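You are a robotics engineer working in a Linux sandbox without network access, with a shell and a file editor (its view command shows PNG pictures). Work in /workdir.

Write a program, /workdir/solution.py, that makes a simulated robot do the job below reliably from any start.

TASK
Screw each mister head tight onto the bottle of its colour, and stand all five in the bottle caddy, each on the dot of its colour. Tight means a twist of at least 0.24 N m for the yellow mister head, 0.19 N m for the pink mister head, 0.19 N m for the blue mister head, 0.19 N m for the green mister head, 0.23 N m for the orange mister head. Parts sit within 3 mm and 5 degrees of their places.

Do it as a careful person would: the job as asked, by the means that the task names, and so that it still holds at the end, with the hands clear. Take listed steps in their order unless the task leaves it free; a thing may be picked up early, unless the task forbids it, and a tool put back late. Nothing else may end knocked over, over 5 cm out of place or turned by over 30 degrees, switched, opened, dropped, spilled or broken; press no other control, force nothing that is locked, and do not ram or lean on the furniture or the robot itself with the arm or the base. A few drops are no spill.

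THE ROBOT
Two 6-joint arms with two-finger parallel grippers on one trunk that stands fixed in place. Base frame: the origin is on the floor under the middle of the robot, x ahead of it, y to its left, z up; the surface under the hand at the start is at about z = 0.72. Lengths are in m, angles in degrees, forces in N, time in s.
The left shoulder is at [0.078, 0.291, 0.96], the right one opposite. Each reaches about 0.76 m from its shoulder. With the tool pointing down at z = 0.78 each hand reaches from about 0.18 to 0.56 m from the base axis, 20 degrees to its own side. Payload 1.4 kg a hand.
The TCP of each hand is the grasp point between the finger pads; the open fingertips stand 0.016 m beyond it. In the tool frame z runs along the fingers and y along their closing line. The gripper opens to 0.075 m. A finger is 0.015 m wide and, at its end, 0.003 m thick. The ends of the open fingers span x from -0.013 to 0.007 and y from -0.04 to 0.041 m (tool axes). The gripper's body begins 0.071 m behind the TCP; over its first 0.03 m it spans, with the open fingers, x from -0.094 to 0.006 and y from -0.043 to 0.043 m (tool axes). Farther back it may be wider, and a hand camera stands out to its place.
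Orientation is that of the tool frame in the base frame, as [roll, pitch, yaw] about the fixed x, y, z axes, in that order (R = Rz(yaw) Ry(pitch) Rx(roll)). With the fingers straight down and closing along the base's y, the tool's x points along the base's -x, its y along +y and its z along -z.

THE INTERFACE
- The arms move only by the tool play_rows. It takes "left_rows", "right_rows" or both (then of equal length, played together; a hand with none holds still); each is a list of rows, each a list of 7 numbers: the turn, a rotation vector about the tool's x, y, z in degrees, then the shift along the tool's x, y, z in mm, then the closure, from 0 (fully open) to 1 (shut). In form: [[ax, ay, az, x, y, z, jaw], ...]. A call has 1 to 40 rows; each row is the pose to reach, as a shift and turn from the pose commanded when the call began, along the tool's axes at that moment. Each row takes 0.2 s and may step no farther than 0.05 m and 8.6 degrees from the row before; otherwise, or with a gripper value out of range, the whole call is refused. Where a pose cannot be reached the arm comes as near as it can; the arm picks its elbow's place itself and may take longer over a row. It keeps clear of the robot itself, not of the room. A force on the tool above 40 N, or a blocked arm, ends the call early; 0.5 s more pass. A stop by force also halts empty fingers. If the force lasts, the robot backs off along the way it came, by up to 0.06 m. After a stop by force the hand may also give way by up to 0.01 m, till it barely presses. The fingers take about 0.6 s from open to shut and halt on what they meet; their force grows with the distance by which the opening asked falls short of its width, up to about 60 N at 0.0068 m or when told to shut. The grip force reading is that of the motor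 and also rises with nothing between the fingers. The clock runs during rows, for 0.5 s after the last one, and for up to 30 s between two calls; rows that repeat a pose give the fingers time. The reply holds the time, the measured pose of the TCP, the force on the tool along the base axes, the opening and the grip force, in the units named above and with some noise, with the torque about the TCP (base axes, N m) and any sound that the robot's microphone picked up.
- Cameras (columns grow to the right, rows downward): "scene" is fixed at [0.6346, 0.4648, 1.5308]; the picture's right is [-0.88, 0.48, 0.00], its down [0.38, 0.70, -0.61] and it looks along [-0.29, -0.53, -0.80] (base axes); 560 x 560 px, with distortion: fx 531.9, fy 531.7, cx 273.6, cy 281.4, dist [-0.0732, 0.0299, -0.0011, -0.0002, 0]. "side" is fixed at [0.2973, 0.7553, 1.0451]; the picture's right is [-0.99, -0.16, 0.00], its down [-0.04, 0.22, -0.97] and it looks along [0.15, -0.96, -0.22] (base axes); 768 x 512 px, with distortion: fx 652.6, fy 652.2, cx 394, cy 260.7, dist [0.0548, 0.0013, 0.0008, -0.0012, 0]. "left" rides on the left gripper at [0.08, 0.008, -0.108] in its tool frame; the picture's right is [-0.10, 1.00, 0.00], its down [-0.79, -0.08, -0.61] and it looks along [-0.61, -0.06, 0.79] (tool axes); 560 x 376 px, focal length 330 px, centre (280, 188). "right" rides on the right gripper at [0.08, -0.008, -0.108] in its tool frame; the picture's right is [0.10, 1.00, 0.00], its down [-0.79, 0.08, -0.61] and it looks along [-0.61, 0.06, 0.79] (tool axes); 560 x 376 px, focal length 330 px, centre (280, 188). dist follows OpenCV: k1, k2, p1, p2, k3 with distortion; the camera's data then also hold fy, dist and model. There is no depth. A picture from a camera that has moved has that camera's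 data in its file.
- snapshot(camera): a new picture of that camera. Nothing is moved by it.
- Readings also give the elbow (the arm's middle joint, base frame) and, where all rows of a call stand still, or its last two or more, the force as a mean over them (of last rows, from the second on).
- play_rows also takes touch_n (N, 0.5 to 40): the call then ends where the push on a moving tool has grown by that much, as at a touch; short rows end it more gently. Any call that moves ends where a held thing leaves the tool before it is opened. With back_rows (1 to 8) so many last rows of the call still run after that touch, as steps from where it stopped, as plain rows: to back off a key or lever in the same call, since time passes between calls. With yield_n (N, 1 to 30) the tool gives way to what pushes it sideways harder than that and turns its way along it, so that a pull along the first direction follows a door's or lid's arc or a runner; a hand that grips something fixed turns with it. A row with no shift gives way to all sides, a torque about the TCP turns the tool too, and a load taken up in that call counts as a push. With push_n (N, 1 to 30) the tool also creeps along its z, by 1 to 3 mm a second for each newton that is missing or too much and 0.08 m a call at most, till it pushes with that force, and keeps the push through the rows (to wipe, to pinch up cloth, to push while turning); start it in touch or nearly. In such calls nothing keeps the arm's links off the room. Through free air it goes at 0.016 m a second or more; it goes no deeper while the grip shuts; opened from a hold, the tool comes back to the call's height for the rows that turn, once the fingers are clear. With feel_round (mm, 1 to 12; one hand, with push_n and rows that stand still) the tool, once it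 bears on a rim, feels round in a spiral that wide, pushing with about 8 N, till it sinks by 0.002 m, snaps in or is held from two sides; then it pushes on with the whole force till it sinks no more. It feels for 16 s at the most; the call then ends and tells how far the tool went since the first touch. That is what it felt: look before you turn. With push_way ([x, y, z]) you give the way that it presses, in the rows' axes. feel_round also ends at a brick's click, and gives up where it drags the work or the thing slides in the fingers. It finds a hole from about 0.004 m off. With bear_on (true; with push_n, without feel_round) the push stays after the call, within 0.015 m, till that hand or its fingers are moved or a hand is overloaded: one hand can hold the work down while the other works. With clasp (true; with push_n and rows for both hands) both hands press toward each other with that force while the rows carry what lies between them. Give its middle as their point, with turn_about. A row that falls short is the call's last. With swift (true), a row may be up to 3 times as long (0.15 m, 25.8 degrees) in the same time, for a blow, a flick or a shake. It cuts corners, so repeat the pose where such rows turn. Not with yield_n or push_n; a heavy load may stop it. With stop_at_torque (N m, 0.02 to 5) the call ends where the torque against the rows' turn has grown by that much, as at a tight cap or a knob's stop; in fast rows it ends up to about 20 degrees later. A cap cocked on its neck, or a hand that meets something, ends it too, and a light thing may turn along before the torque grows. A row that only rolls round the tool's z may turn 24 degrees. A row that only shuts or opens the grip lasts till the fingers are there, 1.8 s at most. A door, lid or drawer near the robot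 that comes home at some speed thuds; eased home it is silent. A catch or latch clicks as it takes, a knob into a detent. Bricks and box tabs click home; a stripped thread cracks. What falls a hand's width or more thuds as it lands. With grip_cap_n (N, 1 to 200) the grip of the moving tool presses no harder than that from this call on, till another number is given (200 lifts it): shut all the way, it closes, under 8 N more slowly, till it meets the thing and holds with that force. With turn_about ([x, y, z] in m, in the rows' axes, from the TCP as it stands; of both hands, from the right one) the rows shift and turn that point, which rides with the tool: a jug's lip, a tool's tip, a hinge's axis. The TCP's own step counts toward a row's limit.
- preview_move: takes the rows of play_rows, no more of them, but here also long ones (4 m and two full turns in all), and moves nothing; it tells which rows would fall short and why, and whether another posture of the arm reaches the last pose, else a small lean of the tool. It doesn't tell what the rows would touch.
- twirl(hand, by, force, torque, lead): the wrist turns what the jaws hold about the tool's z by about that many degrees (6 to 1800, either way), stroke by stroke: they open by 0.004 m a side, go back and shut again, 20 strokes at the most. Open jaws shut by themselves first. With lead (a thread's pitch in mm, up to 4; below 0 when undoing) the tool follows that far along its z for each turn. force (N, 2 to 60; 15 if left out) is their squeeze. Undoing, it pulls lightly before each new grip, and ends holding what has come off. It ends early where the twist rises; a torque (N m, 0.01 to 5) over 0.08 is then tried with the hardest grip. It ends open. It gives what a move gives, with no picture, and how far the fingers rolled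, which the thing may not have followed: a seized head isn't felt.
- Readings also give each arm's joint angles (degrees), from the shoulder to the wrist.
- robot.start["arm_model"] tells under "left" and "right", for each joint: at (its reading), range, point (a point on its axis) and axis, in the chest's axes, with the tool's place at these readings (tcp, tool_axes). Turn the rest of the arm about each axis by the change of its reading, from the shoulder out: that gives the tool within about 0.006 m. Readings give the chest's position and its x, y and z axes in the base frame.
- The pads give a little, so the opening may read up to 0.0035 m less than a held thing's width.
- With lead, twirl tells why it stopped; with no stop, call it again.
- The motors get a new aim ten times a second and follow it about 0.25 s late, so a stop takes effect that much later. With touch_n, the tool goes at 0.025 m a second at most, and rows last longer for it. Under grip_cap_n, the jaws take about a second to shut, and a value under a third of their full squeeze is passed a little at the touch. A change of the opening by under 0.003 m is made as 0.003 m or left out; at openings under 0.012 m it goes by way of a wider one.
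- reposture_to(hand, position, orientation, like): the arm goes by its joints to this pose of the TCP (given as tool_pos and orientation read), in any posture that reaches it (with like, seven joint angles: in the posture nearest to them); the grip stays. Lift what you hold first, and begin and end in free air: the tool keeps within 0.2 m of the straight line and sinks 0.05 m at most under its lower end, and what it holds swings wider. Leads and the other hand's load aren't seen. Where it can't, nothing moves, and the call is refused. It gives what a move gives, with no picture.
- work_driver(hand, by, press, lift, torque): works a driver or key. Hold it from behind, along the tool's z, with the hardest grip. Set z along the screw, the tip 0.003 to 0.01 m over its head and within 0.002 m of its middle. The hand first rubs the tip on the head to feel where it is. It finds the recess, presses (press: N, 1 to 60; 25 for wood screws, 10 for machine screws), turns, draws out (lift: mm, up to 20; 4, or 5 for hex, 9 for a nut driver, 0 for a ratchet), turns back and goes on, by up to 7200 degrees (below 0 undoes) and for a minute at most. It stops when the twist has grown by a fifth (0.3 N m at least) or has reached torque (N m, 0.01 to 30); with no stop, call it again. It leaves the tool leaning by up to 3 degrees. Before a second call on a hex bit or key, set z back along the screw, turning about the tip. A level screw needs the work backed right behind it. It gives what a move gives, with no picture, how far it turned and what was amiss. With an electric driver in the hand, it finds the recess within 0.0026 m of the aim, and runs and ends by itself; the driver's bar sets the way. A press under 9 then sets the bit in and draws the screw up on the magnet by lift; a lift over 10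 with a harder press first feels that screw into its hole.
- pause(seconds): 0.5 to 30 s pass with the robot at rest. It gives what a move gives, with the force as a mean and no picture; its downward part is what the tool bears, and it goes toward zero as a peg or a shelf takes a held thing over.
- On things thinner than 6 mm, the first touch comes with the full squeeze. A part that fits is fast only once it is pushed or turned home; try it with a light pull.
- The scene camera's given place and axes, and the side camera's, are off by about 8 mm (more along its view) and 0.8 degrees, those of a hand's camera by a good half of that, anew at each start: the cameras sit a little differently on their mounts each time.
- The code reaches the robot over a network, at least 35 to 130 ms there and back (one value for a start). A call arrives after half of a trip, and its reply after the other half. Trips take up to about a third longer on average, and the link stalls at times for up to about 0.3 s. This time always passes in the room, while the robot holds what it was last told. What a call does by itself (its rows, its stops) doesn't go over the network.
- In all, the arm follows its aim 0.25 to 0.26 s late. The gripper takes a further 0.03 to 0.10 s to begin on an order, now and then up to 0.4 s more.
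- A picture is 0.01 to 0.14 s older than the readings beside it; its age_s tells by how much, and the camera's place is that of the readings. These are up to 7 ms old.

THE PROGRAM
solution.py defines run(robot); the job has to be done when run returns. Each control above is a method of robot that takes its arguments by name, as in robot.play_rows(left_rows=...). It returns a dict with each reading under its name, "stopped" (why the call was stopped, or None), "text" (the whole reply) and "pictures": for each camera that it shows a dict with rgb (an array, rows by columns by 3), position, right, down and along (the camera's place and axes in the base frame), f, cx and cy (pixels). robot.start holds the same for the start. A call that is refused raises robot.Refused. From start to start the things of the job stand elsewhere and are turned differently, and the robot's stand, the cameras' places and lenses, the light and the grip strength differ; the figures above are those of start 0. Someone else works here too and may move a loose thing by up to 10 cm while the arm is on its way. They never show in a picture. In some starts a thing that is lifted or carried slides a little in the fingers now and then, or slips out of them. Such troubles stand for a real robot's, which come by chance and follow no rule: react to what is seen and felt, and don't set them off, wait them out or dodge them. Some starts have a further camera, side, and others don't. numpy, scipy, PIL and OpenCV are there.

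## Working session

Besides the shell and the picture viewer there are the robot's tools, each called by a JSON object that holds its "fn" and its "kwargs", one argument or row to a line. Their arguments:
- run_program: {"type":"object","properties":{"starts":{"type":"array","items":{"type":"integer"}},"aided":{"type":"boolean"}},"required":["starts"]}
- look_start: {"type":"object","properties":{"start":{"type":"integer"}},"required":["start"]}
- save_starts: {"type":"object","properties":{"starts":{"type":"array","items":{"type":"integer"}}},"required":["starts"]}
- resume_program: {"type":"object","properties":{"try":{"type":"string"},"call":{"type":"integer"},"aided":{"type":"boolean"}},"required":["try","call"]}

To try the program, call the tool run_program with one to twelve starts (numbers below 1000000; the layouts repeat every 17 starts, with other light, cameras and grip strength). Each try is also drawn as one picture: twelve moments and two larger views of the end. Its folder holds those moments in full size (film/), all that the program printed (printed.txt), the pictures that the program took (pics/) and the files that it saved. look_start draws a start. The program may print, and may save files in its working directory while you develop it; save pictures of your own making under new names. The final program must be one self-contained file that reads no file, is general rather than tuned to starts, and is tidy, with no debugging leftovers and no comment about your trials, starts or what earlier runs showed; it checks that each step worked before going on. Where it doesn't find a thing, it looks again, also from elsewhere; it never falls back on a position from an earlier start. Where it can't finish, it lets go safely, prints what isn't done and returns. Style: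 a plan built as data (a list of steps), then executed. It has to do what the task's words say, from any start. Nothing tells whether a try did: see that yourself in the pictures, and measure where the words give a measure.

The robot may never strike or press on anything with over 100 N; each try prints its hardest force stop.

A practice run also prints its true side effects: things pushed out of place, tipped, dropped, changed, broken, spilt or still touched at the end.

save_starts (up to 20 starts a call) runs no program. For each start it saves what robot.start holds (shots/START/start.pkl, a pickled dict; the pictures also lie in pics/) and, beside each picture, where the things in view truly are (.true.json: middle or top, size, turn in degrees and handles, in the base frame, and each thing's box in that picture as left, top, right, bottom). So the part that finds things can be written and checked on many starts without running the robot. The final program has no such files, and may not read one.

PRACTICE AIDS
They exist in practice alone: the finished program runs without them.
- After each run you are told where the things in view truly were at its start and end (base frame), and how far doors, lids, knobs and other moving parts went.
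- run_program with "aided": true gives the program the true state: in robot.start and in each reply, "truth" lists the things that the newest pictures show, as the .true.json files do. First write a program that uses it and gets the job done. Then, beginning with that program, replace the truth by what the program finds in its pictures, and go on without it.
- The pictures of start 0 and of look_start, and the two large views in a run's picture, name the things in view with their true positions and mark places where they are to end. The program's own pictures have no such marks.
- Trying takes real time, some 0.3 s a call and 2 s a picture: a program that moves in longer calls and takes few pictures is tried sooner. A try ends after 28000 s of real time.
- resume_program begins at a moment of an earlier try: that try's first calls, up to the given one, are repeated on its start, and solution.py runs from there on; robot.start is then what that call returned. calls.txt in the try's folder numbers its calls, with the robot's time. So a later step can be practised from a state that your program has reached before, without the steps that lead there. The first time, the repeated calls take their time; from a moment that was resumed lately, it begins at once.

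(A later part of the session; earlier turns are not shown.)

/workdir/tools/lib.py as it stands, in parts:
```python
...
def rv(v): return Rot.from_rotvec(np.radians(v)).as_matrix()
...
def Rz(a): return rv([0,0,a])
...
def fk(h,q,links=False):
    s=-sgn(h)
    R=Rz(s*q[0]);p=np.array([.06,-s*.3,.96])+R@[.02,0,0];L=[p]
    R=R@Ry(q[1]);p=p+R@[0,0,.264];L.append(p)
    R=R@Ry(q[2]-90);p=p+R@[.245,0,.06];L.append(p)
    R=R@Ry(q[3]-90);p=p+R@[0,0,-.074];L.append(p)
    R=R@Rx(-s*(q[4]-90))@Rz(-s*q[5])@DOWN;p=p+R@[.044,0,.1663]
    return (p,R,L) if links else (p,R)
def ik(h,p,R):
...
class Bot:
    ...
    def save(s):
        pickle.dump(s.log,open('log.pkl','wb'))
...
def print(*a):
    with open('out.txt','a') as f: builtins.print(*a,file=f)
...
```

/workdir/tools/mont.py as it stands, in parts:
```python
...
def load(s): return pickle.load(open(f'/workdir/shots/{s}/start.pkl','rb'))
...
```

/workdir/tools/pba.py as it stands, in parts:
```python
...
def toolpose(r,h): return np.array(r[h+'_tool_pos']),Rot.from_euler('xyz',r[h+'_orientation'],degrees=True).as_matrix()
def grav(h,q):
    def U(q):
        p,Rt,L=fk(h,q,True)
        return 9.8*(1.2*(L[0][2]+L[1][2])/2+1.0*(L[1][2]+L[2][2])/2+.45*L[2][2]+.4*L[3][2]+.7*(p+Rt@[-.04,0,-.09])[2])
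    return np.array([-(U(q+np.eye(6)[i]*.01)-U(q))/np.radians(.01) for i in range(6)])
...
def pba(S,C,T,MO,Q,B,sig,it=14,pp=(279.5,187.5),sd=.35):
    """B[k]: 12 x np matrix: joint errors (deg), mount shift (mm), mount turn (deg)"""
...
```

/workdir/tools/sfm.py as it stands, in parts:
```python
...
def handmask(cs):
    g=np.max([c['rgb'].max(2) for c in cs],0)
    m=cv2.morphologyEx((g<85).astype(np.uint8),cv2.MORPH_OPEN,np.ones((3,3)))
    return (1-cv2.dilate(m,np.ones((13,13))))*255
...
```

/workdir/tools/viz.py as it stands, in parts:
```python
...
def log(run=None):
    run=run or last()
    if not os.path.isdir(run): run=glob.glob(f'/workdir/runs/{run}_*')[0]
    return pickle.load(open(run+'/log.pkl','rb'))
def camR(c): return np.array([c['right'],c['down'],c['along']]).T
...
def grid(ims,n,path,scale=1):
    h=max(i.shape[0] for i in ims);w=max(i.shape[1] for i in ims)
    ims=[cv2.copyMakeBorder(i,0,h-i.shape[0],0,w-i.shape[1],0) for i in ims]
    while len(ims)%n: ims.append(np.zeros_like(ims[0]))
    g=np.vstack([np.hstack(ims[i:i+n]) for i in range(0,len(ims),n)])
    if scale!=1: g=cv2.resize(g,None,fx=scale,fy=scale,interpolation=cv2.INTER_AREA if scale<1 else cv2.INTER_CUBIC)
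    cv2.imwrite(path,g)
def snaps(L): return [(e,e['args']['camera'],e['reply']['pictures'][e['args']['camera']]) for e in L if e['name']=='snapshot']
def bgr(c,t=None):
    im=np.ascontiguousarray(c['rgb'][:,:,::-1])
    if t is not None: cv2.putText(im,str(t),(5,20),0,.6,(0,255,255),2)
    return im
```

View /workdir/out/a.png

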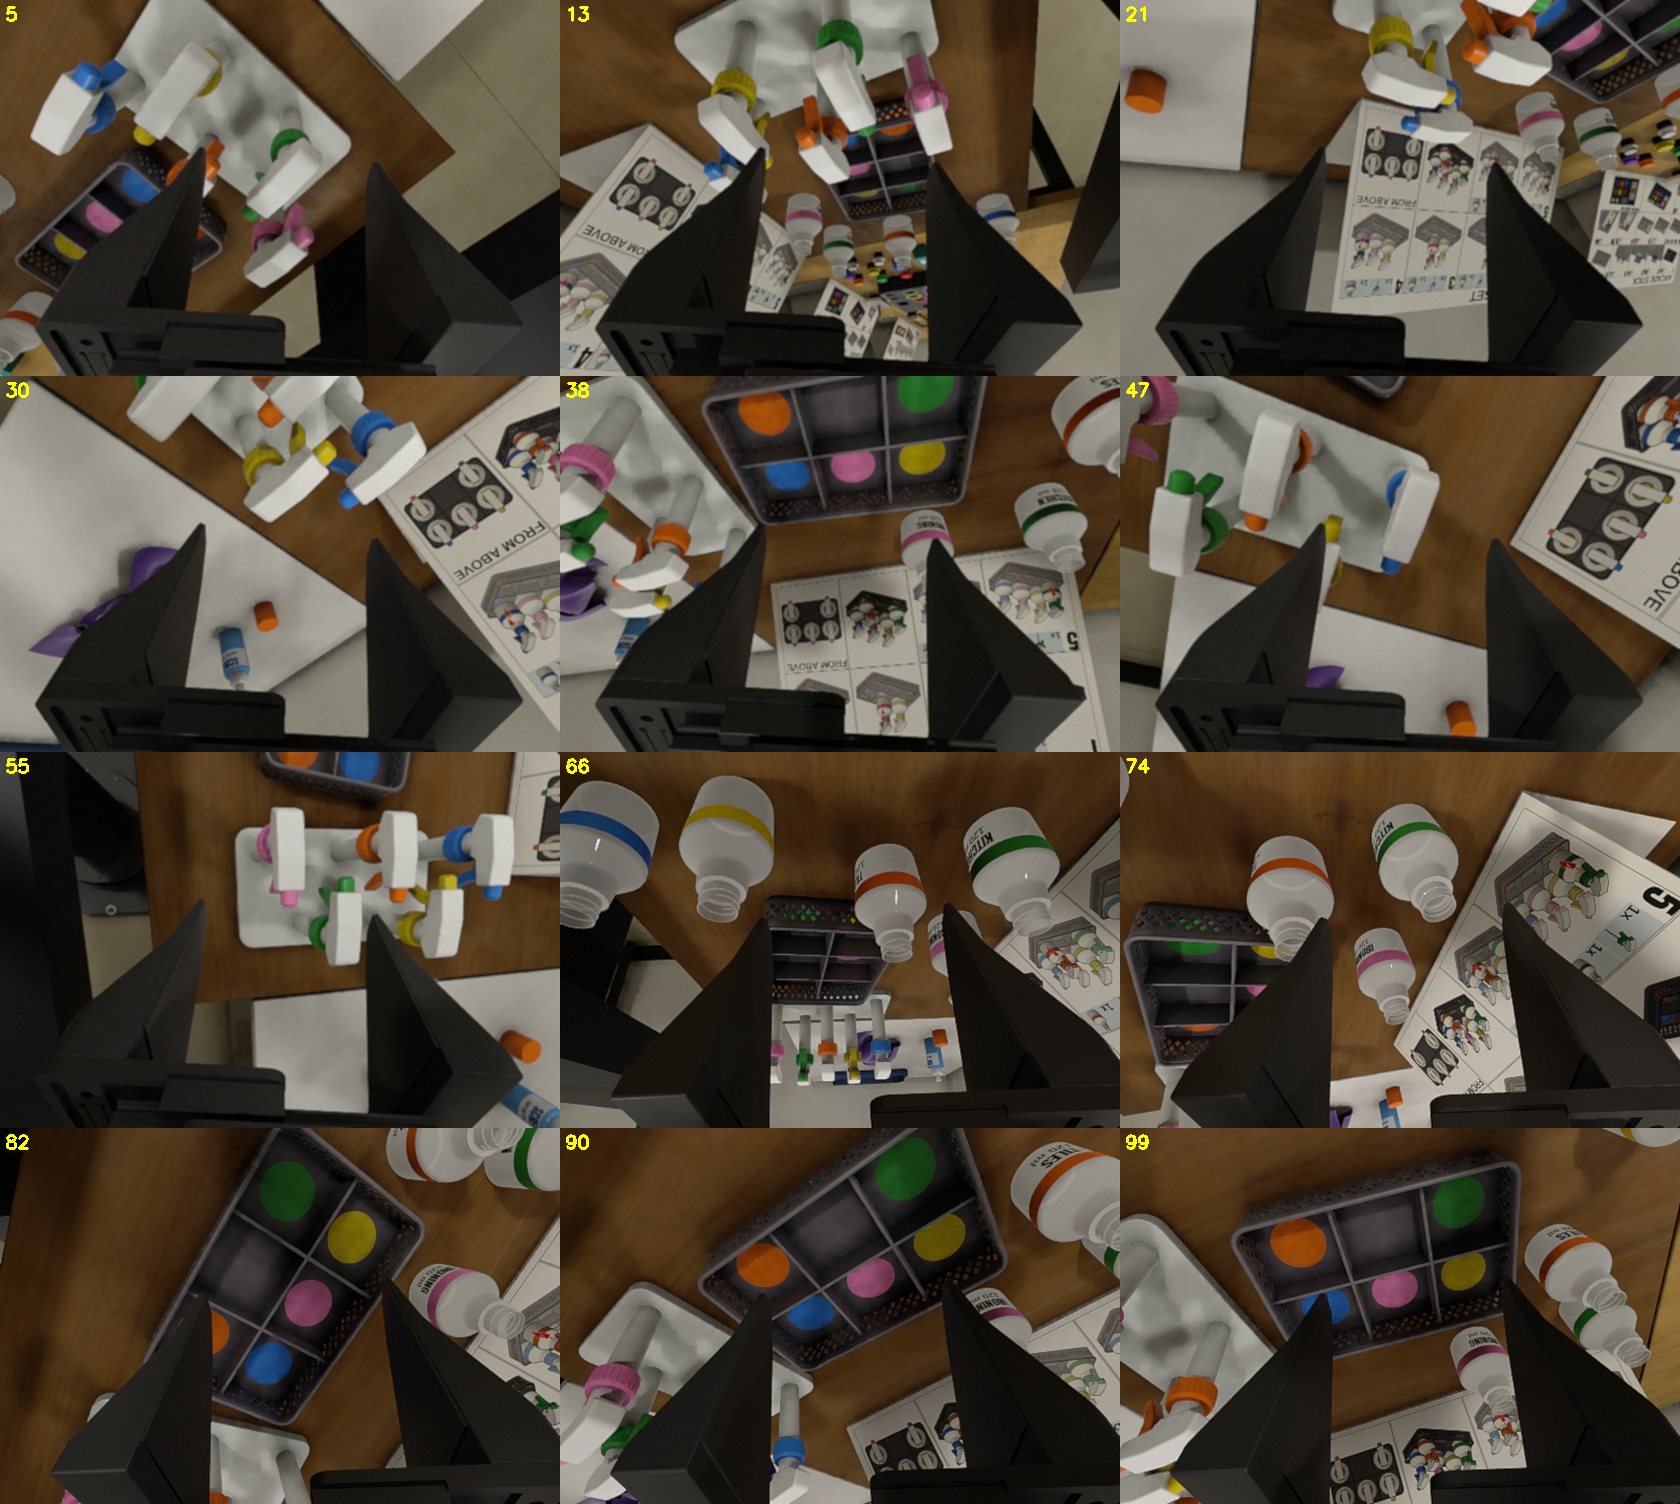

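```bash
cd /workdir; python3 - <<'E'
import sys; sys.path.insert(0,'/workdir/tools')
from viz import *
S={e['n']:c for e,h,c in snaps(log('005'))}
def crop(c,x0,y0,w,h,k,rot=False):
    im=bgr(c)[y0:y0+h,x0:x0+w]
    if rot: im=im[::-1,::-1]
    return cv2.resize(np.clip(im*1.3,0,255).astype(np.uint8),None,fx=k,fy=k,interpolation=cv2.INTER_CUBIC)
s9=pickle.load(open('shots/9/start.pkl','rb'))['pictures']['side'];s0=pickle.load(open('shots/0/start.pkl','rb'))['pictures']['side']
grid([crop(S[66],100,10,140,170,3,True),crop(s0,285,350,140,162,3),crop(s9,280,340,140,170,3),crop(S[21],220,0,140,170,3,True)],4,'out/a.png')
E
```

```text
(no output)
```

View /workdir/out/a.png

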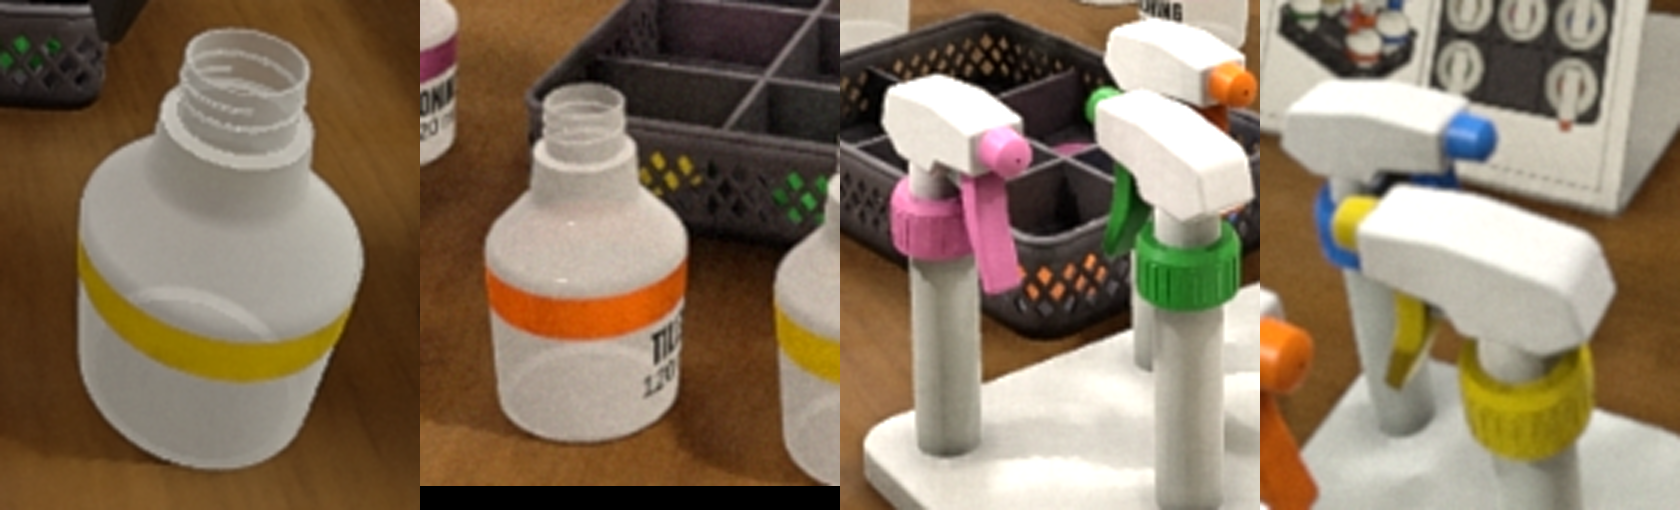

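```bash
cd /workdir; cat > tools/see.py <<'E'
import os
os.environ['OMP_NUM_THREADS']=os.environ['OPENBLAS_NUM_THREADS']='1'
from viz import *
from builtins import print
from scipy.spatial import ConvexHull
from scipy.ndimage import map_coordinates
HUES={'yellow':(54,12,.5),'pink':(326,22,.22),'blue':(212,22,.45),'green':(125,35,.4),'orange':(22,7,.72)}
def ramp(x,a,b): return np.clip((x-a)/(b-a),0,1)
def white_point(rgbs):
    px=np.concatenate([r[::3,::3].reshape(-1,3) for r in rgbs]).astype(float)
    px=px[px.max(1)<250];lo=px.min(1)
    return np.median(px[lo>np.percentile(lo,93)],0)
def colour_maps(rgb,white):
    im=cv2.GaussianBlur(rgb.astype(np.float32),(0,0),.7)/np.float32(white)
    h,s,v=cv2.split(cv2.cvtColor(im,cv2.COLOR_RGB2HSV))
    M={c:ramp(abs((h-h0+180)%360-180),dh*1.4,dh*.6)*ramp(s,s0-.12,s0+.12)*ramp(v,.12,.25) for c,(h0,dh,s0) in HUES.items()}
    M['white']=ramp(s,.4,.15)*ramp(v,.3,.5);M['grey']=ramp(s,.5,.25)*ramp(v,.7,.55);M['dark']=ramp(v,.45,.3)*ramp(s,.55,.35)
    return im,M
class Piece:
    def __init__(s,pts,colour,solid=True):
        s.pts=np.array(pts,float)/1000;s.colour=colour;s.solid=solid
        s.planes=np.unique(ConvexHull(s.pts).equations.round(6),axis=0);s.c=s.pts.mean(0);s.r=np.linalg.norm(s.pts-s.c,axis=1).max()
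def lathe(prof,n=32):
    a=np.arange(n)*2*np.pi/n
    return np.vstack([np.c_[r*np.cos(a),r*np.sin(a),z+0*a] for r,z in prof])
def box(x,y,z): return np.array([[a,b,c] for a in x for b in y for c in z],float)
def rounded(a,b,r,z):
    t=np.radians(np.r_[0:91:15]);q=np.c_[a-r+r*np.cos(t),b-r+r*np.sin(t),z+0*t]
    return np.vstack([q*[i,j,1] for i in(1,-1) for j in(1,-1)])
def hit(piece,o,D):
    out=np.full(len(D),np.inf);v=piece.c-o;b=D@v
    near=np.nonzero((v@v-b*b<piece.r**2)&(b>0))[0]
    if len(near):
        den=D[near]@piece.planes[:,:3].T;den[abs(den)<1e-9]=1e-9;t=-(piece.planes[:,:3]@o+piece.planes[:,3])/den
        a=np.where(den<0,t,-np.inf).max(1);out[near]=np.where(a<np.where(den>0,t,np.inf).min(1),a,np.inf)
    return out
def outline(cam,bodies,step=4):
    """bodies: list of (pieces,p,R) -> list of samples"""
    P,R,f,c,shape=cam
    rec=[]
    flat=[(b,k,pc,p,Rb) for b,(pcs,p,Rb) in enumerate(bodies) for k,pc in enumerate(pcs)]
    for j,(b,k,pc,p,Rb) in enumerate(flat):
        if pc.colour is None: continue
        Y=(pc.pts@Rb.T+p-P)@R
        if Y[:,2].min()<.02: continue
        uv=Y[:,:2]/Y[:,2:]*f+c
        h=cv2.convexHull(uv.astype(np.float32),returnPoints=False).ravel();h2=np.roll(h,-1)
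        e=uv[h2]-uv[h];L=np.linalg.norm(e,axis=1);cs=np.r_[0,np.cumsum(L)];s=np.arange(step/2,cs[-1],step)
        i=np.searchsorted(cs,s)-1;t=(s-cs[i])/L[i];a,bb=h[i],h2[i]
        t=t*Y[a,2]/(t*Y[a,2]+(1-t)*Y[bb,2]);Z=Y[a]*(1-t[:,None])+Y[bb]*t[:,None];u=Z[:,:2]/Z[:,2:]*f+c
        n=np.c_[e[i,1],-e[i,0]]/L[i,None];n*=np.sign(((u-uv.mean(0))*n).sum(1))[:,None]
        ok=((u>4)&(u<np.array(shape[1::-1])-5)).all(1)
        rec.append(np.c_[np.full(len(s),j),np.full(len(s),b),np.full(len(s),k),a,bb,t,u,n,np.linalg.norm(Z,axis=1),pc.pts[a]*(1-t[:,None])+pc.pts[bb]*t[:,None]][ok])
    if not rec: return np.zeros((0,14)),[],[]
    S=np.vstack(rec);N=len(S);u=S[:,6:8];n=S[:,8:10]
    px=np.vstack([u-1.5*n,u+1.0*n,u+3*n]);D=np.c_[(px-c)/f,np.ones(3*N)]@R.T;D/=np.linalg.norm(D,axis=1)[:,None]
    T=np.array([hit(pc,Rb.T@(P-p),D@Rb) if pc.solid else np.full(3*N,np.inf) for b,k,pc,p,Rb in flat]+[np.full(3*N,9.)])
    first=T.argmin(0).reshape(3,N);depth=T.min(0).reshape(3,N);own=S[:,0].astype(int)
    col=np.array([pc.colour or 'hidden' for _,_,pc,_,_ in flat]+['open']);solid=np.array([pc.solid for _,_,pc,_,_ in flat]);body=np.array([x[0] for x in flat]+[-1])
    ok=np.where(solid[own],first[0]==own,(body[first[0]]==body[own])|(depth[0]>S[:,10]))
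    for k in(1,2): ok&=(col[first[k]]!=col[own])&(depth[k]>S[:,10]-.004)
    return S[ok],col[own][ok],col[first[1]][ok]
def find_edges(im,M,S,cin,cout,reach):
    off=np.arange(-reach-4,reach+4.01,.5);px=(S[:,None,6:8]+S[:,None,8:10]*off[:,None]).astype(np.float32)
    get=lambda a,m:cv2.remap(a,px[m,:,0],px[m,:,1],cv2.INTER_LINEAR,borderMode=cv2.BORDER_REPLICATE)
    prof=np.zeros(px.shape[:2],np.float32)
    for c in np.unique(cin): prof[cin==c]=get(M[c],cin==c)
    ker=np.r_[np.ones(5),0,0,0,-np.ones(5)].astype(np.float32)/5
    step=cv2.filter2D(prof,-1,ker[None],borderType=cv2.BORDER_REPLICATE)
    rgb=get(im,np.ones(len(S),bool));g=np.linalg.norm(np.roll(rgb,-2,1)-np.roll(rgb,2,1),axis=2)
    sc=step*(1-.25*abs(off)/reach)*(abs(off)<=reach);k=sc.argmax(1);r=np.arange(len(S));good=step[r,k]>.45
    w=np.clip(k[:,None]+np.arange(-3,4),3,len(off)-4);k=w[r,g[r[:,None],w].argmax(1)]
    a,b,c=g[r,k-1],g[r,k],g[r,k+1];good&=(b>=a)&(b>=c)
    return off[k]+.25*(a-c)/np.minimum(a-2*b+c,-1e-6),good
def bottle(c,b):
    return [Piece(lathe([(b[0],0),(b[1],b[2]),(b[1],b[3])]),'white'),Piece(lathe([(b[1],b[3]),(b[1],b[4])]),c),
            Piece(lathe([(b[1],b[4]),(b[1],b[5]),(b[6],b[7]),(b[8],b[9])]),'white'),Piece(lathe([(b[8],b[9]),(b[10],b[11])]),'white'),Piece(lathe([(b[12],b[11]),(b[12],b[13])]),'white')]
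B0=np.array([27,29,3,33,45,50,25,57,15,67,14.5,79,11.8,92.])
def head(c,h):
    prof=np.array(h[4:20]).reshape(8,2)
    shroud=np.vstack([np.c_[prof[:,0],prof[:,0]*0+y,prof[:,1]] for y in(-h[3],h[3])])
    t=h[24:]
    return [Piece(lathe([(h[0],0),(h[0],h[1])]),c),Piece(lathe([(h[2],h[1]),(h[2],30)],16),'white'),Piece(shroud,'white'),
      Piece(lathe([(h[20],h[21]),(h[20],h[22]-1.5),(h[20]-1.5,h[22])],16)[:,::-1]+[0,0,h[23]],c),
      Piece(np.vstack([box((t[0],t[1]),(-t[5],t[5]),(28,)),box((t[2],t[3]),(-t[5],t[5]),(t[4],))]),c)]
H0=np.array([15,14,9,9, -27,28, -27,38, -19,46, 0,48, 15,47, 30,44, 30,30, -8,24, 6,30,40,37, 17,22,27,31,-3,5.])
def caddy(cells,k):
    out=[Piece(lathe([(k[2],k[3]-.1),(k[2],k[3])])+[i*k[0],j*k[1]/2,0],c) for c,(i,j) in cells.items()]
    out+=[Piece(box((x-1.2,x+1.2),(-67,67),(0,H)),None) for x,H in((-101,40),(-k[0]/2,36),(k[0]/2,36),(101,40))]
    out+=[Piece(box((-101,101),(y-1.2,y+1.2),(0,H)),None) for y,H in((-67,40),(0,36),(67,40))]
    out+=[Piece(np.vstack([rounded(k[4],k[5],k[6],k[7]),rounded(k[4],k[5],k[6],k[7]-2.5),rounded(k[8],k[9],k[10],1)]),'grey',False)]
    return out
K0=np.array([67,67,22,3,104,70,12,40,101,67,10.])
CELLS={'green':(-1,-1),'orange':(1,-1),'yellow':(-1,1),'pink':(0,1),'blue':(1,1)}
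def draw(c,S,d=None,good=None,k=2):
    im=cv2.resize(np.clip(bgr(c)*1.2,0,255).astype(np.uint8),None,fx=k,fy=k,interpolation=cv2.INTER_CUBIC)
    for i,s in enumerate(S):
        u=(s[6:8]+.5)*k-.5;cv2.circle(im,tuple((u*16).astype(int)),16,(0,255,0) if good is None or good[i] else (0,0,255),-1,cv2.LINE_AA,4)
        if good is not None and good[i]: cv2.line(im,tuple((u*16).astype(int)),tuple(((u+s[8:10]*d[i]*k)*16).astype(int)),(255,255,0),1,cv2.LINE_AA,4)
    return im
E
cat > tools/shapefit.py <<'E'
from see import *
import pba
from builtins import print
views=[]
for run in('003','005'):
    S=[s for s in snaps(log(run)) if s[1] in('left','right')]
    st=pickle.load(open('/workdir/shots/0/start.pkl','rb'));MO={}
    for h in('left','right'):
        p,Rt=pba.toolpose(st,h);c=st['pictures'][h];MO[h]=(Rt.T@(c['position']-p),Rt.T@Rot.from_matrix(camR(c)).as_matrix())
    W={h:white_point([s[2]['rgb'] for s in S if s[1]==h]) for h in MO}
    for e,h,c in S:
        Rt=Rot.from_matrix(camR(c)).as_matrix()@MO[h][1].T;q=ik(h,c['position']-Rt@MO[h][0],Rt)
        im,M=colour_maps(c['rgb'],W[h]);M={k:v.astype(np.float32) for k,v in M.items()}
        T={t['name']:t for t in e['reply']['truth']}
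        views.append(dict(n=run+'/'+str(e['n']),h=h,c=c,q=q,im=im,M=M,T=T,mask=None))
for h in MO:
    m=pba.handmask([v['c'] for v in views if v['h']==h])
    for v in views:
        if v['h']==h: v['mask']=m
COL=list(HUES)
T0={t['name']:t for t in json.load(open('/workdir/shots/0/pics/000_scene.true.json'))['things']}
# x: left 12, right 12, caddy 3, bottles 10, moved orange 2, heads 15, head axis offset, collar z, shapes
x=np.r_[-0.9,1.3,-.3,.6,1.7,-3.5,2,-3.6,5,.7,-.4,.2, .7,.3,.2,-2.1,-.8,.35,3.2,-3.1,1,.35,-.2,.1, np.zeros(30),6.5,805,B0,H0,K0]
x0=x.copy();x0[:24]=0
sig=np.r_[np.tile([1.5,1.5,1.5,3,3,3,4,4,4,.5,.5,.5],2),np.full(30,.3),3,5,np.full(len(B0)+len(H0)+len(K0),3.)]
iB=56;iH=iB+len(B0);iK=iH+len(H0);sig[[iB+1,iB+13,iK+4,iK+5,iK+7]]=.3
if len(sys.argv)>1: x=np.load('/workdir/out/shape.npy')
noise=np.zeros((len(views),6));ns=np.array([.1,.1,.1,.15,.15,.15])
def cam(v,x,nz):
    a=x[:24].reshape(2,12)[int(v['h']=='right')];p,Rt=fk(v['h'],v['q']+a[:6]+nz);m=MO[v['h']]
    return p+Rt@(m[0]+a[6:9]/1000),Rt@rv(a[9:])@m[1]
def shapes(x): return [caddy(CELLS,x[iK:])]+[bottle(c,x[iB:iH]) for c in COL]+[head(c,x[iH:iK]) for c in COL]
def poses(x,moved):
    out=[(np.r_[np.array(T0['bottle caddy']['centre'][:2])+x[24:26]/1000,.72],Rz(-99+x[26]))]
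    for i,c in enumerate(COL):
        p=np.array(T0[c+' mister bottle']['centre'][:2])+x[27+2*i:29+2*i]/1000
        if c=='orange' and moved: p=np.array([.456,.195])+x[37:39]/1000
        out.append((np.r_[p,.72],np.eye(3)))
    for i,c in enumerate(COL):
        t=T0[c+' mister head'];R=Rz(t['yaw']+180+x[41+3*i]*5)
        out.append((np.r_[np.array(t['centre'][:2])+x[39+3*i:41+3*i]/1000,x[55]/1000]-R[:,0]*x[54]/1000,R))
    return out
for it,reach in enumerate(eval(sys.argv[1]) if len(sys.argv)>1 else [14,10,7,5,4,3,3]):
    E=np.eye(len(x))*.01
    SH=shapes(x);dS={j:shapes(x+E[j]) for j in range(iB,len(x))};PO={m:poses(x,m) for m in(0,1)};dP={m:{j:poses(x+E[j],m) for j in range(24,iB)} for m in(0,1)}
    A=np.diag(1/sig**2);g=(x-x0)/sig**2;back=[];tot=[]
    for vi,v in enumerate(views):
        t=v['T'].get('orange mister bottle');m=int(t is not None and t['centre'][1]<.22 or t is None and int(v['n'][4:])>62 and v['n'][2]=='5')
        P,R=cam(v,x,noise[vi]);f=v['c']['f'];c=np.array([279.5,187.5])
        S,ci,co=outline((P,R,f,c,(376,560)),[(s,*p) for s,p in zip(SH,PO[m])])
        ok=v['mask'][S[:,7].astype(int),S[:,6].astype(int)]>0;S,ci,co=S[ok],ci[ok],co[ok]
        d,good=find_edges(v['im'],v['M'],S,ci,co,reach);v['dbg']=(S,d,good)
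        S=S[good];d=d[good];b=S[:,1].astype(int);n=S[:,8:10]
        def world(loc,po): return np.einsum('nij,nj->ni',np.array([p[1] for p in po])[b],loc)+np.array([p[0] for p in po])[b]
        def pr(X,P,R): Y=(X-P)@R;return ((Y[:,:2]/Y[:,2:]*f)*n).sum(1)
        X=world(S[:,11:14],PO[m]);r0=pr(X,P,R);J=np.zeros((len(S),len(x)+6))
        for j in range(12): jj=j+12*(v['h']=='right');J[:,jj]=(pr(X,*cam(v,x+E[jj],noise[vi]))-r0)/.01
        J[:,-6:]=J[:,12*(v['h']=='right'):][:,:6]
        for j in range(24,iB): J[:,j]=(pr(world(S[:,11:14],dP[m][j]),P,R)-r0)/.01
        keys=S[:,1]*100+S[:,2]
        for j in range(iB,len(x)):
            loc=S[:,11:14].copy()
            for key in np.unique(keys):
                mm=keys==key;pts=dS[j][int(key//100)][int(key%100)].pts;tt=S[mm,5:6];loc[mm]=pts[S[mm,3].astype(int)]*(1-tt)+pts[S[mm,4].astype(int)]*tt
            J[:,j]=(pr(world(loc,PO[m]),P,R)-r0)/.01
        w=1/(1+(d/(reach/3.))**2)/1.5**2;H=J.T@(J*w[:,None]);gg=-J.T@(w*d);H[-6:,-6:]+=np.diag(1/ns**2);gg[-6:]+=noise[vi]/ns**2
        Hi=np.linalg.inv(H[-6:,-6:]);A+=H[:-6,:-6]-H[:-6,-6:]@Hi@H[-6:,:-6];g+=gg[:-6]-H[:-6,-6:]@Hi@gg[-6:];back.append((Hi,gg[-6:],H[-6:,:-6]));tot.append(d)
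    dx=-np.linalg.solve(A,g);x+=dx
    for vi,(Hi,gg,Hx) in enumerate(back): noise[vi]-=Hi@(gg+Hx@dx)
    tot=np.concatenate(tot);print(reach,len(tot),np.median(abs(tot)).round(3),flush=True)
np.save('/workdir/out/shape.npy',x);sd=np.sqrt(np.diag(np.linalg.inv(A)))
print(x[:24].reshape(2,12).round(2),'\n',sd[:24].reshape(2,12).round(2));print(x[24:iB].round(1));print('B',x[iB:iH].round(1));print('H',x[iH:iK].round(1));print('K',x[iK:].round(1));print(noise.std(0))
pickle.dump([(v['n'],v['h'],v['q'],noise[i]) for i,v in enumerate(views)],open('/workdir/out/noise.pkl','wb'))
V={v['n']:v for v in views}
grid([draw(V[n]['c'],*V[n]['dbg'])[:560,100:940] for n in('005/21','005/47','005/66','005/90')],2,'/workdir/out/a.png')
E
time timeout 550 python3 tools/shapefit.py
```

```text
14 25682 5.809
10 26643 1.6
7 27941 0.635
5 28816 0.354
4 29546 0.296
3 29966 0.254
3 30172 0.237
[[ 0.51  1.26 -1.7   1.77  1.91 -3.03  0.81 -4.3   7.55  0.75 -0.36  0.24]
 [ 0.33 -1.25  2.8  -3.1  -0.13  0.44  3.31 -3.37 -5.39  0.37 -0.14  0.12]] 
 [[0.03 0.06 0.09 0.1  0.04 0.48 0.2  1.05 0.43 0.04 0.04 0.48]
 [0.03 0.06 0.09 0.11 0.04 0.48 0.21 1.06 0.43 0.04 0.04 0.48]]
[ -0.1   0.5   0.3  -0.4   0.4   0.    0.1  -0.4   0.7  -0.3   0.6  -0.3   0.6  -0.2   0.7   0.5   0.2  -0.1   0.2  -0.2  -0.1  -0.3  -0.2  -0.1   0.8  -0.3  -0.1  -0.1
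   0.4  -0.1  12.5 801.2]
B [26.1 29.  30.5 34.  45.  48.4 27.4 51.  16.2 63.3 14.6 76.7 11.7 91.2]
H [ 15.1  16.5   9.9   9.4 -20.8  33.2 -17.3  44.6 -15.4  46.1   0.1  48.4  12.3  49.8  34.6  47.9  34.8  36.1  -8.2  25.4   6.1  34.8  45.2  41.7  17.7  28.1  33.4  38.
  -2.1   4.9]
K [ 68.1  68.1  22.2   3.3 104.2  70.2  14.1  38.8 103.7  69.5  14.3]
[0.13   0.128  0.1236 0.1349 0.2344 0.1086]
real	1m2.794s
user	0m59.920s
sys	0m1.551s
```

View /workdir/out/a.png

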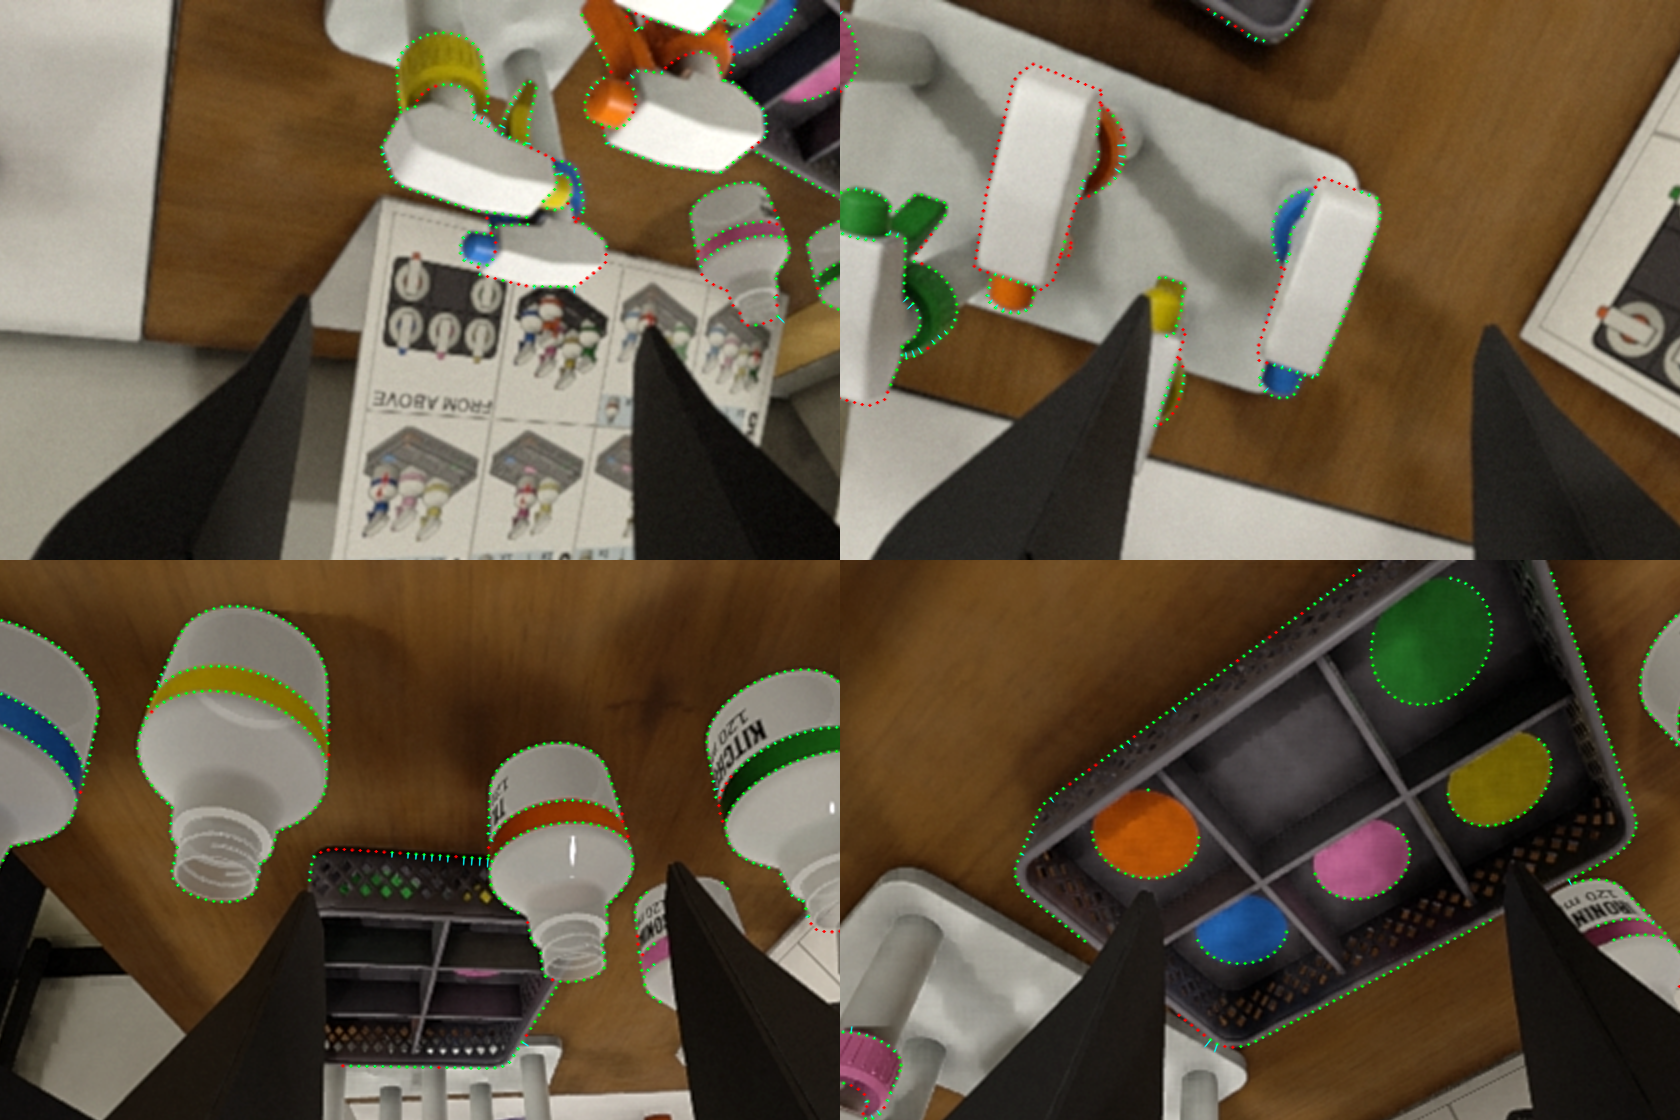

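```bash
cd /workdir; python3 - <<'E'
import re,numpy as np
s=open('tools/see.py').read()
a=s.index('def bottle(');b=s.index('def caddy(')
s=s[:a]+'''def bottle(c,b):
    return [Piece(lathe([(b[0],0),(b[14],2),(b[15],6),(b[2],20),(b[1],b[3])]),'white'),Piece(lathe([(b[1],b[3]),(b[1],b[4])]),c),
            Piece(lathe([(b[1],b[4]),(b[16],b[5]),(b[6],b[7]),(b[17],57),(b[8],b[9])]),'white'),Piece(lathe([(b[18],b[9]),(b[10],b[11])]),'white'),Piece(lathe([(b[12],b[11]),(b[12],b[13])]),'white')]
B0=np.array([25.5,29,28.5,34,45,48,27.4,51,16,63.3,14.6,76.7,11.7,91.5,27,28,28.8,22,15.5])
def head(c,h):
    prof=np.array(h[4:20]).reshape(8,2)
    shroud=np.vstack([np.c_[prof[:,0]+dx*np.sign(prof[:,0]-5),prof[:,0]*0+y,prof[:,1]+dx*np.sign(prof[:,1]-40)] for y,dx in((-h[3],-h[33]),(h[3],-h[33]),(1.5-h[3],0),(h[3]-1.5,0))])
    t=h[24:]
    return [Piece(lathe([(h[32],0),(h[0],2),(h[0],h[1]),(h[30],h[31])]),c),Piece(lathe([(h[2],h[31]),(h[2],32)],16),'white'),Piece(shroud,'white'),
      Piece(lathe([(h[20],h[21]),(h[20],h[22]-1.5),(h[20]-1.5,h[22])],16)[:,::-1]+[0,0,h[23]],c),
      Piece(np.vstack([box((t[0],t[1]),(-t[5],t[5]),(32,)),box((t[2],t[3]),(-t[5],t[5]),(t[4],)),box((h[34],),(-t[5],t[5]),(15,))]),c),Piece(lathe([(h[35],-72),(h[35],0)],16),None)]
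H0=np.array([15,14,9,9.5, -21.5,34, -18,44, -14,47, 0,50, 12,51, 35,48, 35,36, -8,26, 6.1,35,45.2,41.7, 19,27,33,38,-2,5., 12,17,14.5,1,32,9.5])
'''+s[b:]
s=s.replace("K0=np.array([67,67,22,3,104,70,12,40,101,67,10.])","K0=np.array([68,68,22,3,104,70,14,40,103,69,14.])")
open('tools/see.py','w').write(s)
import sys; sys.path.insert(0,'tools')
from see import *
x=np.load('out/shape.npy');np.save('out/shape.npy',np.r_[x[:56],B0,H0,K0])
s=open('tools/shapefit.py').read().replace("6.5,805","12,802").replace("('005/21','005/47','005/66','005/90')","('005/13','005/55','005/30','005/38')").replace("[:560,100:940]","[:440,100:1000]")
open('tools/shapefit.py','w').write(s)
E
time timeout 550 python3 tools/shapefit.py "[4,3,3,3,2,2,2,2]"
```

```text
4 27841 1.502
3 29473 0.378
3 29972 0.271
3 30308 0.253
2 30459 0.23
2 30542 0.239
2 30527 0.229
2 30512 0.22
[[ 0.51  1.19 -1.83  1.96  1.89 -3.04  0.87 -4.4   7.92  0.73 -0.36  0.24]
 [ 0.31 -1.28  2.69 -2.94 -0.15  0.43  3.24 -3.34 -5.4   0.37 -0.13  0.12]] 
 [[0.03 0.06 0.09 0.1  0.04 0.48 0.2  1.05 0.43 0.04 0.04 0.48]
 [0.03 0.06 0.1  0.11 0.04 0.48 0.21 1.06 0.43 0.04 0.04 0.48]]
[ -0.1   0.5   0.3  -0.4   0.5  -0.    0.1  -0.4   0.7  -0.4   0.5  -0.3   0.6  -0.2   0.7   0.4   0.2  -0.1   0.2  -0.2  -0.1  -0.3  -0.2  -0.1   0.7  -0.3  -0.1  -0.1
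   0.4  -0.   12.5 801.5]
B [25.5 29.  28.5 34.7 45.7 48.4 28.4 50.3 16.5 63.6 14.5 77.4 11.8 91.6 26.5 26.7 29.  22.  16.6]
H [ 15.3  13.5  10.    9.5 -20.9  33.3 -17.3  45.2 -14.7  47.2   0.1  49.3  12.8  50.7  34.6  48.6  35.   35.7 -10.4  25.6   6.1  34.8  45.2  42.1  15.7  27.2  33.4  37.9
  -1.9   4.8  13.7  16.9  15.    0.8  32.    9.5]
K [ 68.1  68.1  22.2   3.9 104.3  70.2  14.   39.3 104.   69.5  14.7]
[0.132  0.1253 0.1197 0.1387 0.2467 0.1001]
real	1m29.145s
user	1m24.302s
sys	0m1.564s
```

View /workdir/out/a.png

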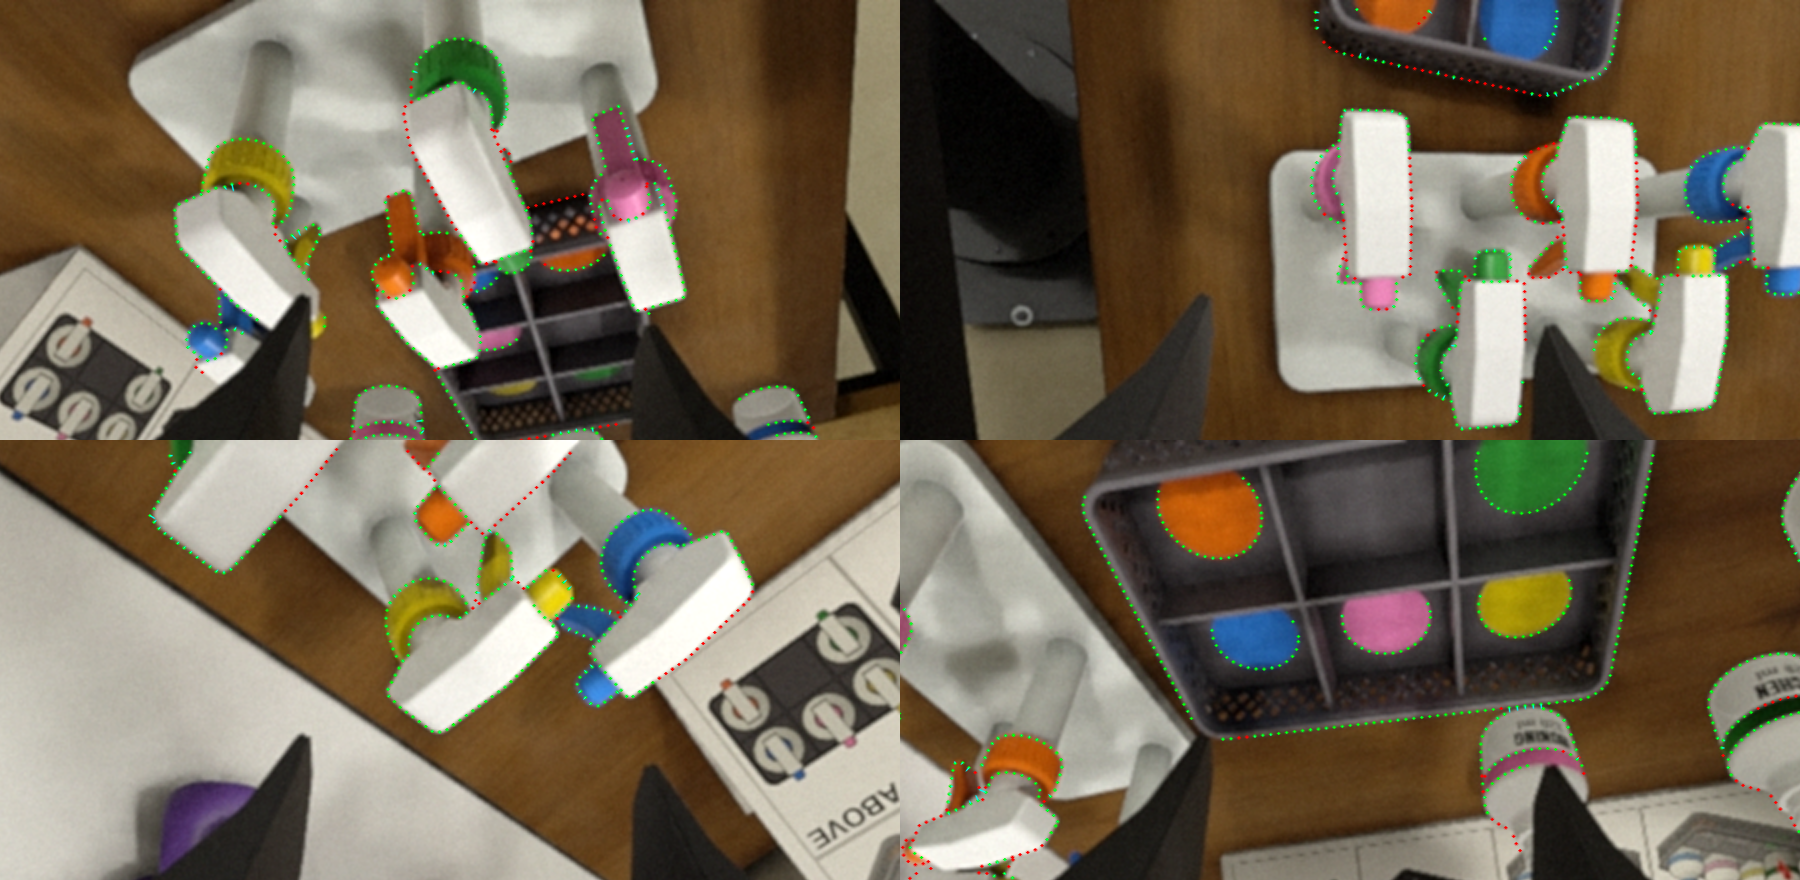

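```bash
cd /workdir; timeout 100 python3 - <<'E'
import sys; sys.path.insert(0,'tools')
from pba import *
from builtins import print
N=pickle.load(open('out/noise.pkl','rb'))
for h in('left','right'):
    V=[n for n in N if n[1]==h];Q=np.array([v[2] for v in V]);Z=np.array([v[3] for v in V]);G=np.array([grav(h,q) for q in Q]);DQ=np.diff(Q,axis=0,prepend=Q[:1])
    for j in range(6):
        A=np.c_[np.ones(len(Q)),G[:,j],np.tanh(G[:,j]/.03),np.tanh(DQ[:,j]/2),(Q[:,j]-Q[:,j].mean())/57]
        c=np.linalg.solve(A.T@A+np.eye(5)*.01,A.T@Z[:,j]);print(h,j+1,c.round(2),Z[:,j].std().round(3),(Z[:,j]-A@c).std().round(3),G[:,j].std().round(2))
    print([(v[0],v[3][4].round(2),g[4].round(2)) for v,g in zip(V,G) if abs(v[3][4])>.35])
E
```

```text
left 1 [-0.   -0.   -0.   -0.02 -0.41] 0.155 0.075 0.0
left 2 [-0.17  0.04 -0.17  0.   -0.69] 0.106 0.057 1.64
left 3 [-0.46  0.19 -0.46  0.01  0.32] 0.112 0.038 0.27
left 4 [ 0.    0.06  0.03  0.   -0.48] 0.17 0.063 0.24
left 5 [ 0.02  0.31  0.25 -0.02  1.49] 0.338 0.3 0.12
left 6 [-0.03 -0.   -0.1   0.04  0.01] 0.082 0.077 0.0
[('003/53', np.float64(0.42), np.float64(0.07)), ('003/59', np.float64(0.35), np.float64(0.16)), ('005/85', np.float64(-0.37), np.float64(0.12)), ('005/93', np.float64(-0.47), np.float64(-0.07)), ('005/102', np.float64(-0.53), np.float64(-0.1)), ('005/108', np.float64(-0.93), np.float64(0.24)), ('005/114', np.float64(-0.93), np.float64(0.16))]
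right 1 [-0.    0.    0.   -0.04  0.29] 0.104 0.078 0.0
right 2 [-0.54  0.14 -0.54 -0.02 -0.61] 0.142 0.101 1.95
right 3 [-0.27  0.11 -0.27  0.   -0.33] 0.127 0.056 0.21
right 4 [-0.05  0.48  0.06 -0.03  0.65] 0.098 0.053 0.2
right 5 [-0.01  0.11  0.01  0.01  0.13] 0.086 0.085 0.12
right 6 [ 0.04  0.02  0.5  -0.05  0.  ] 0.115 0.095 0.0
[]
```

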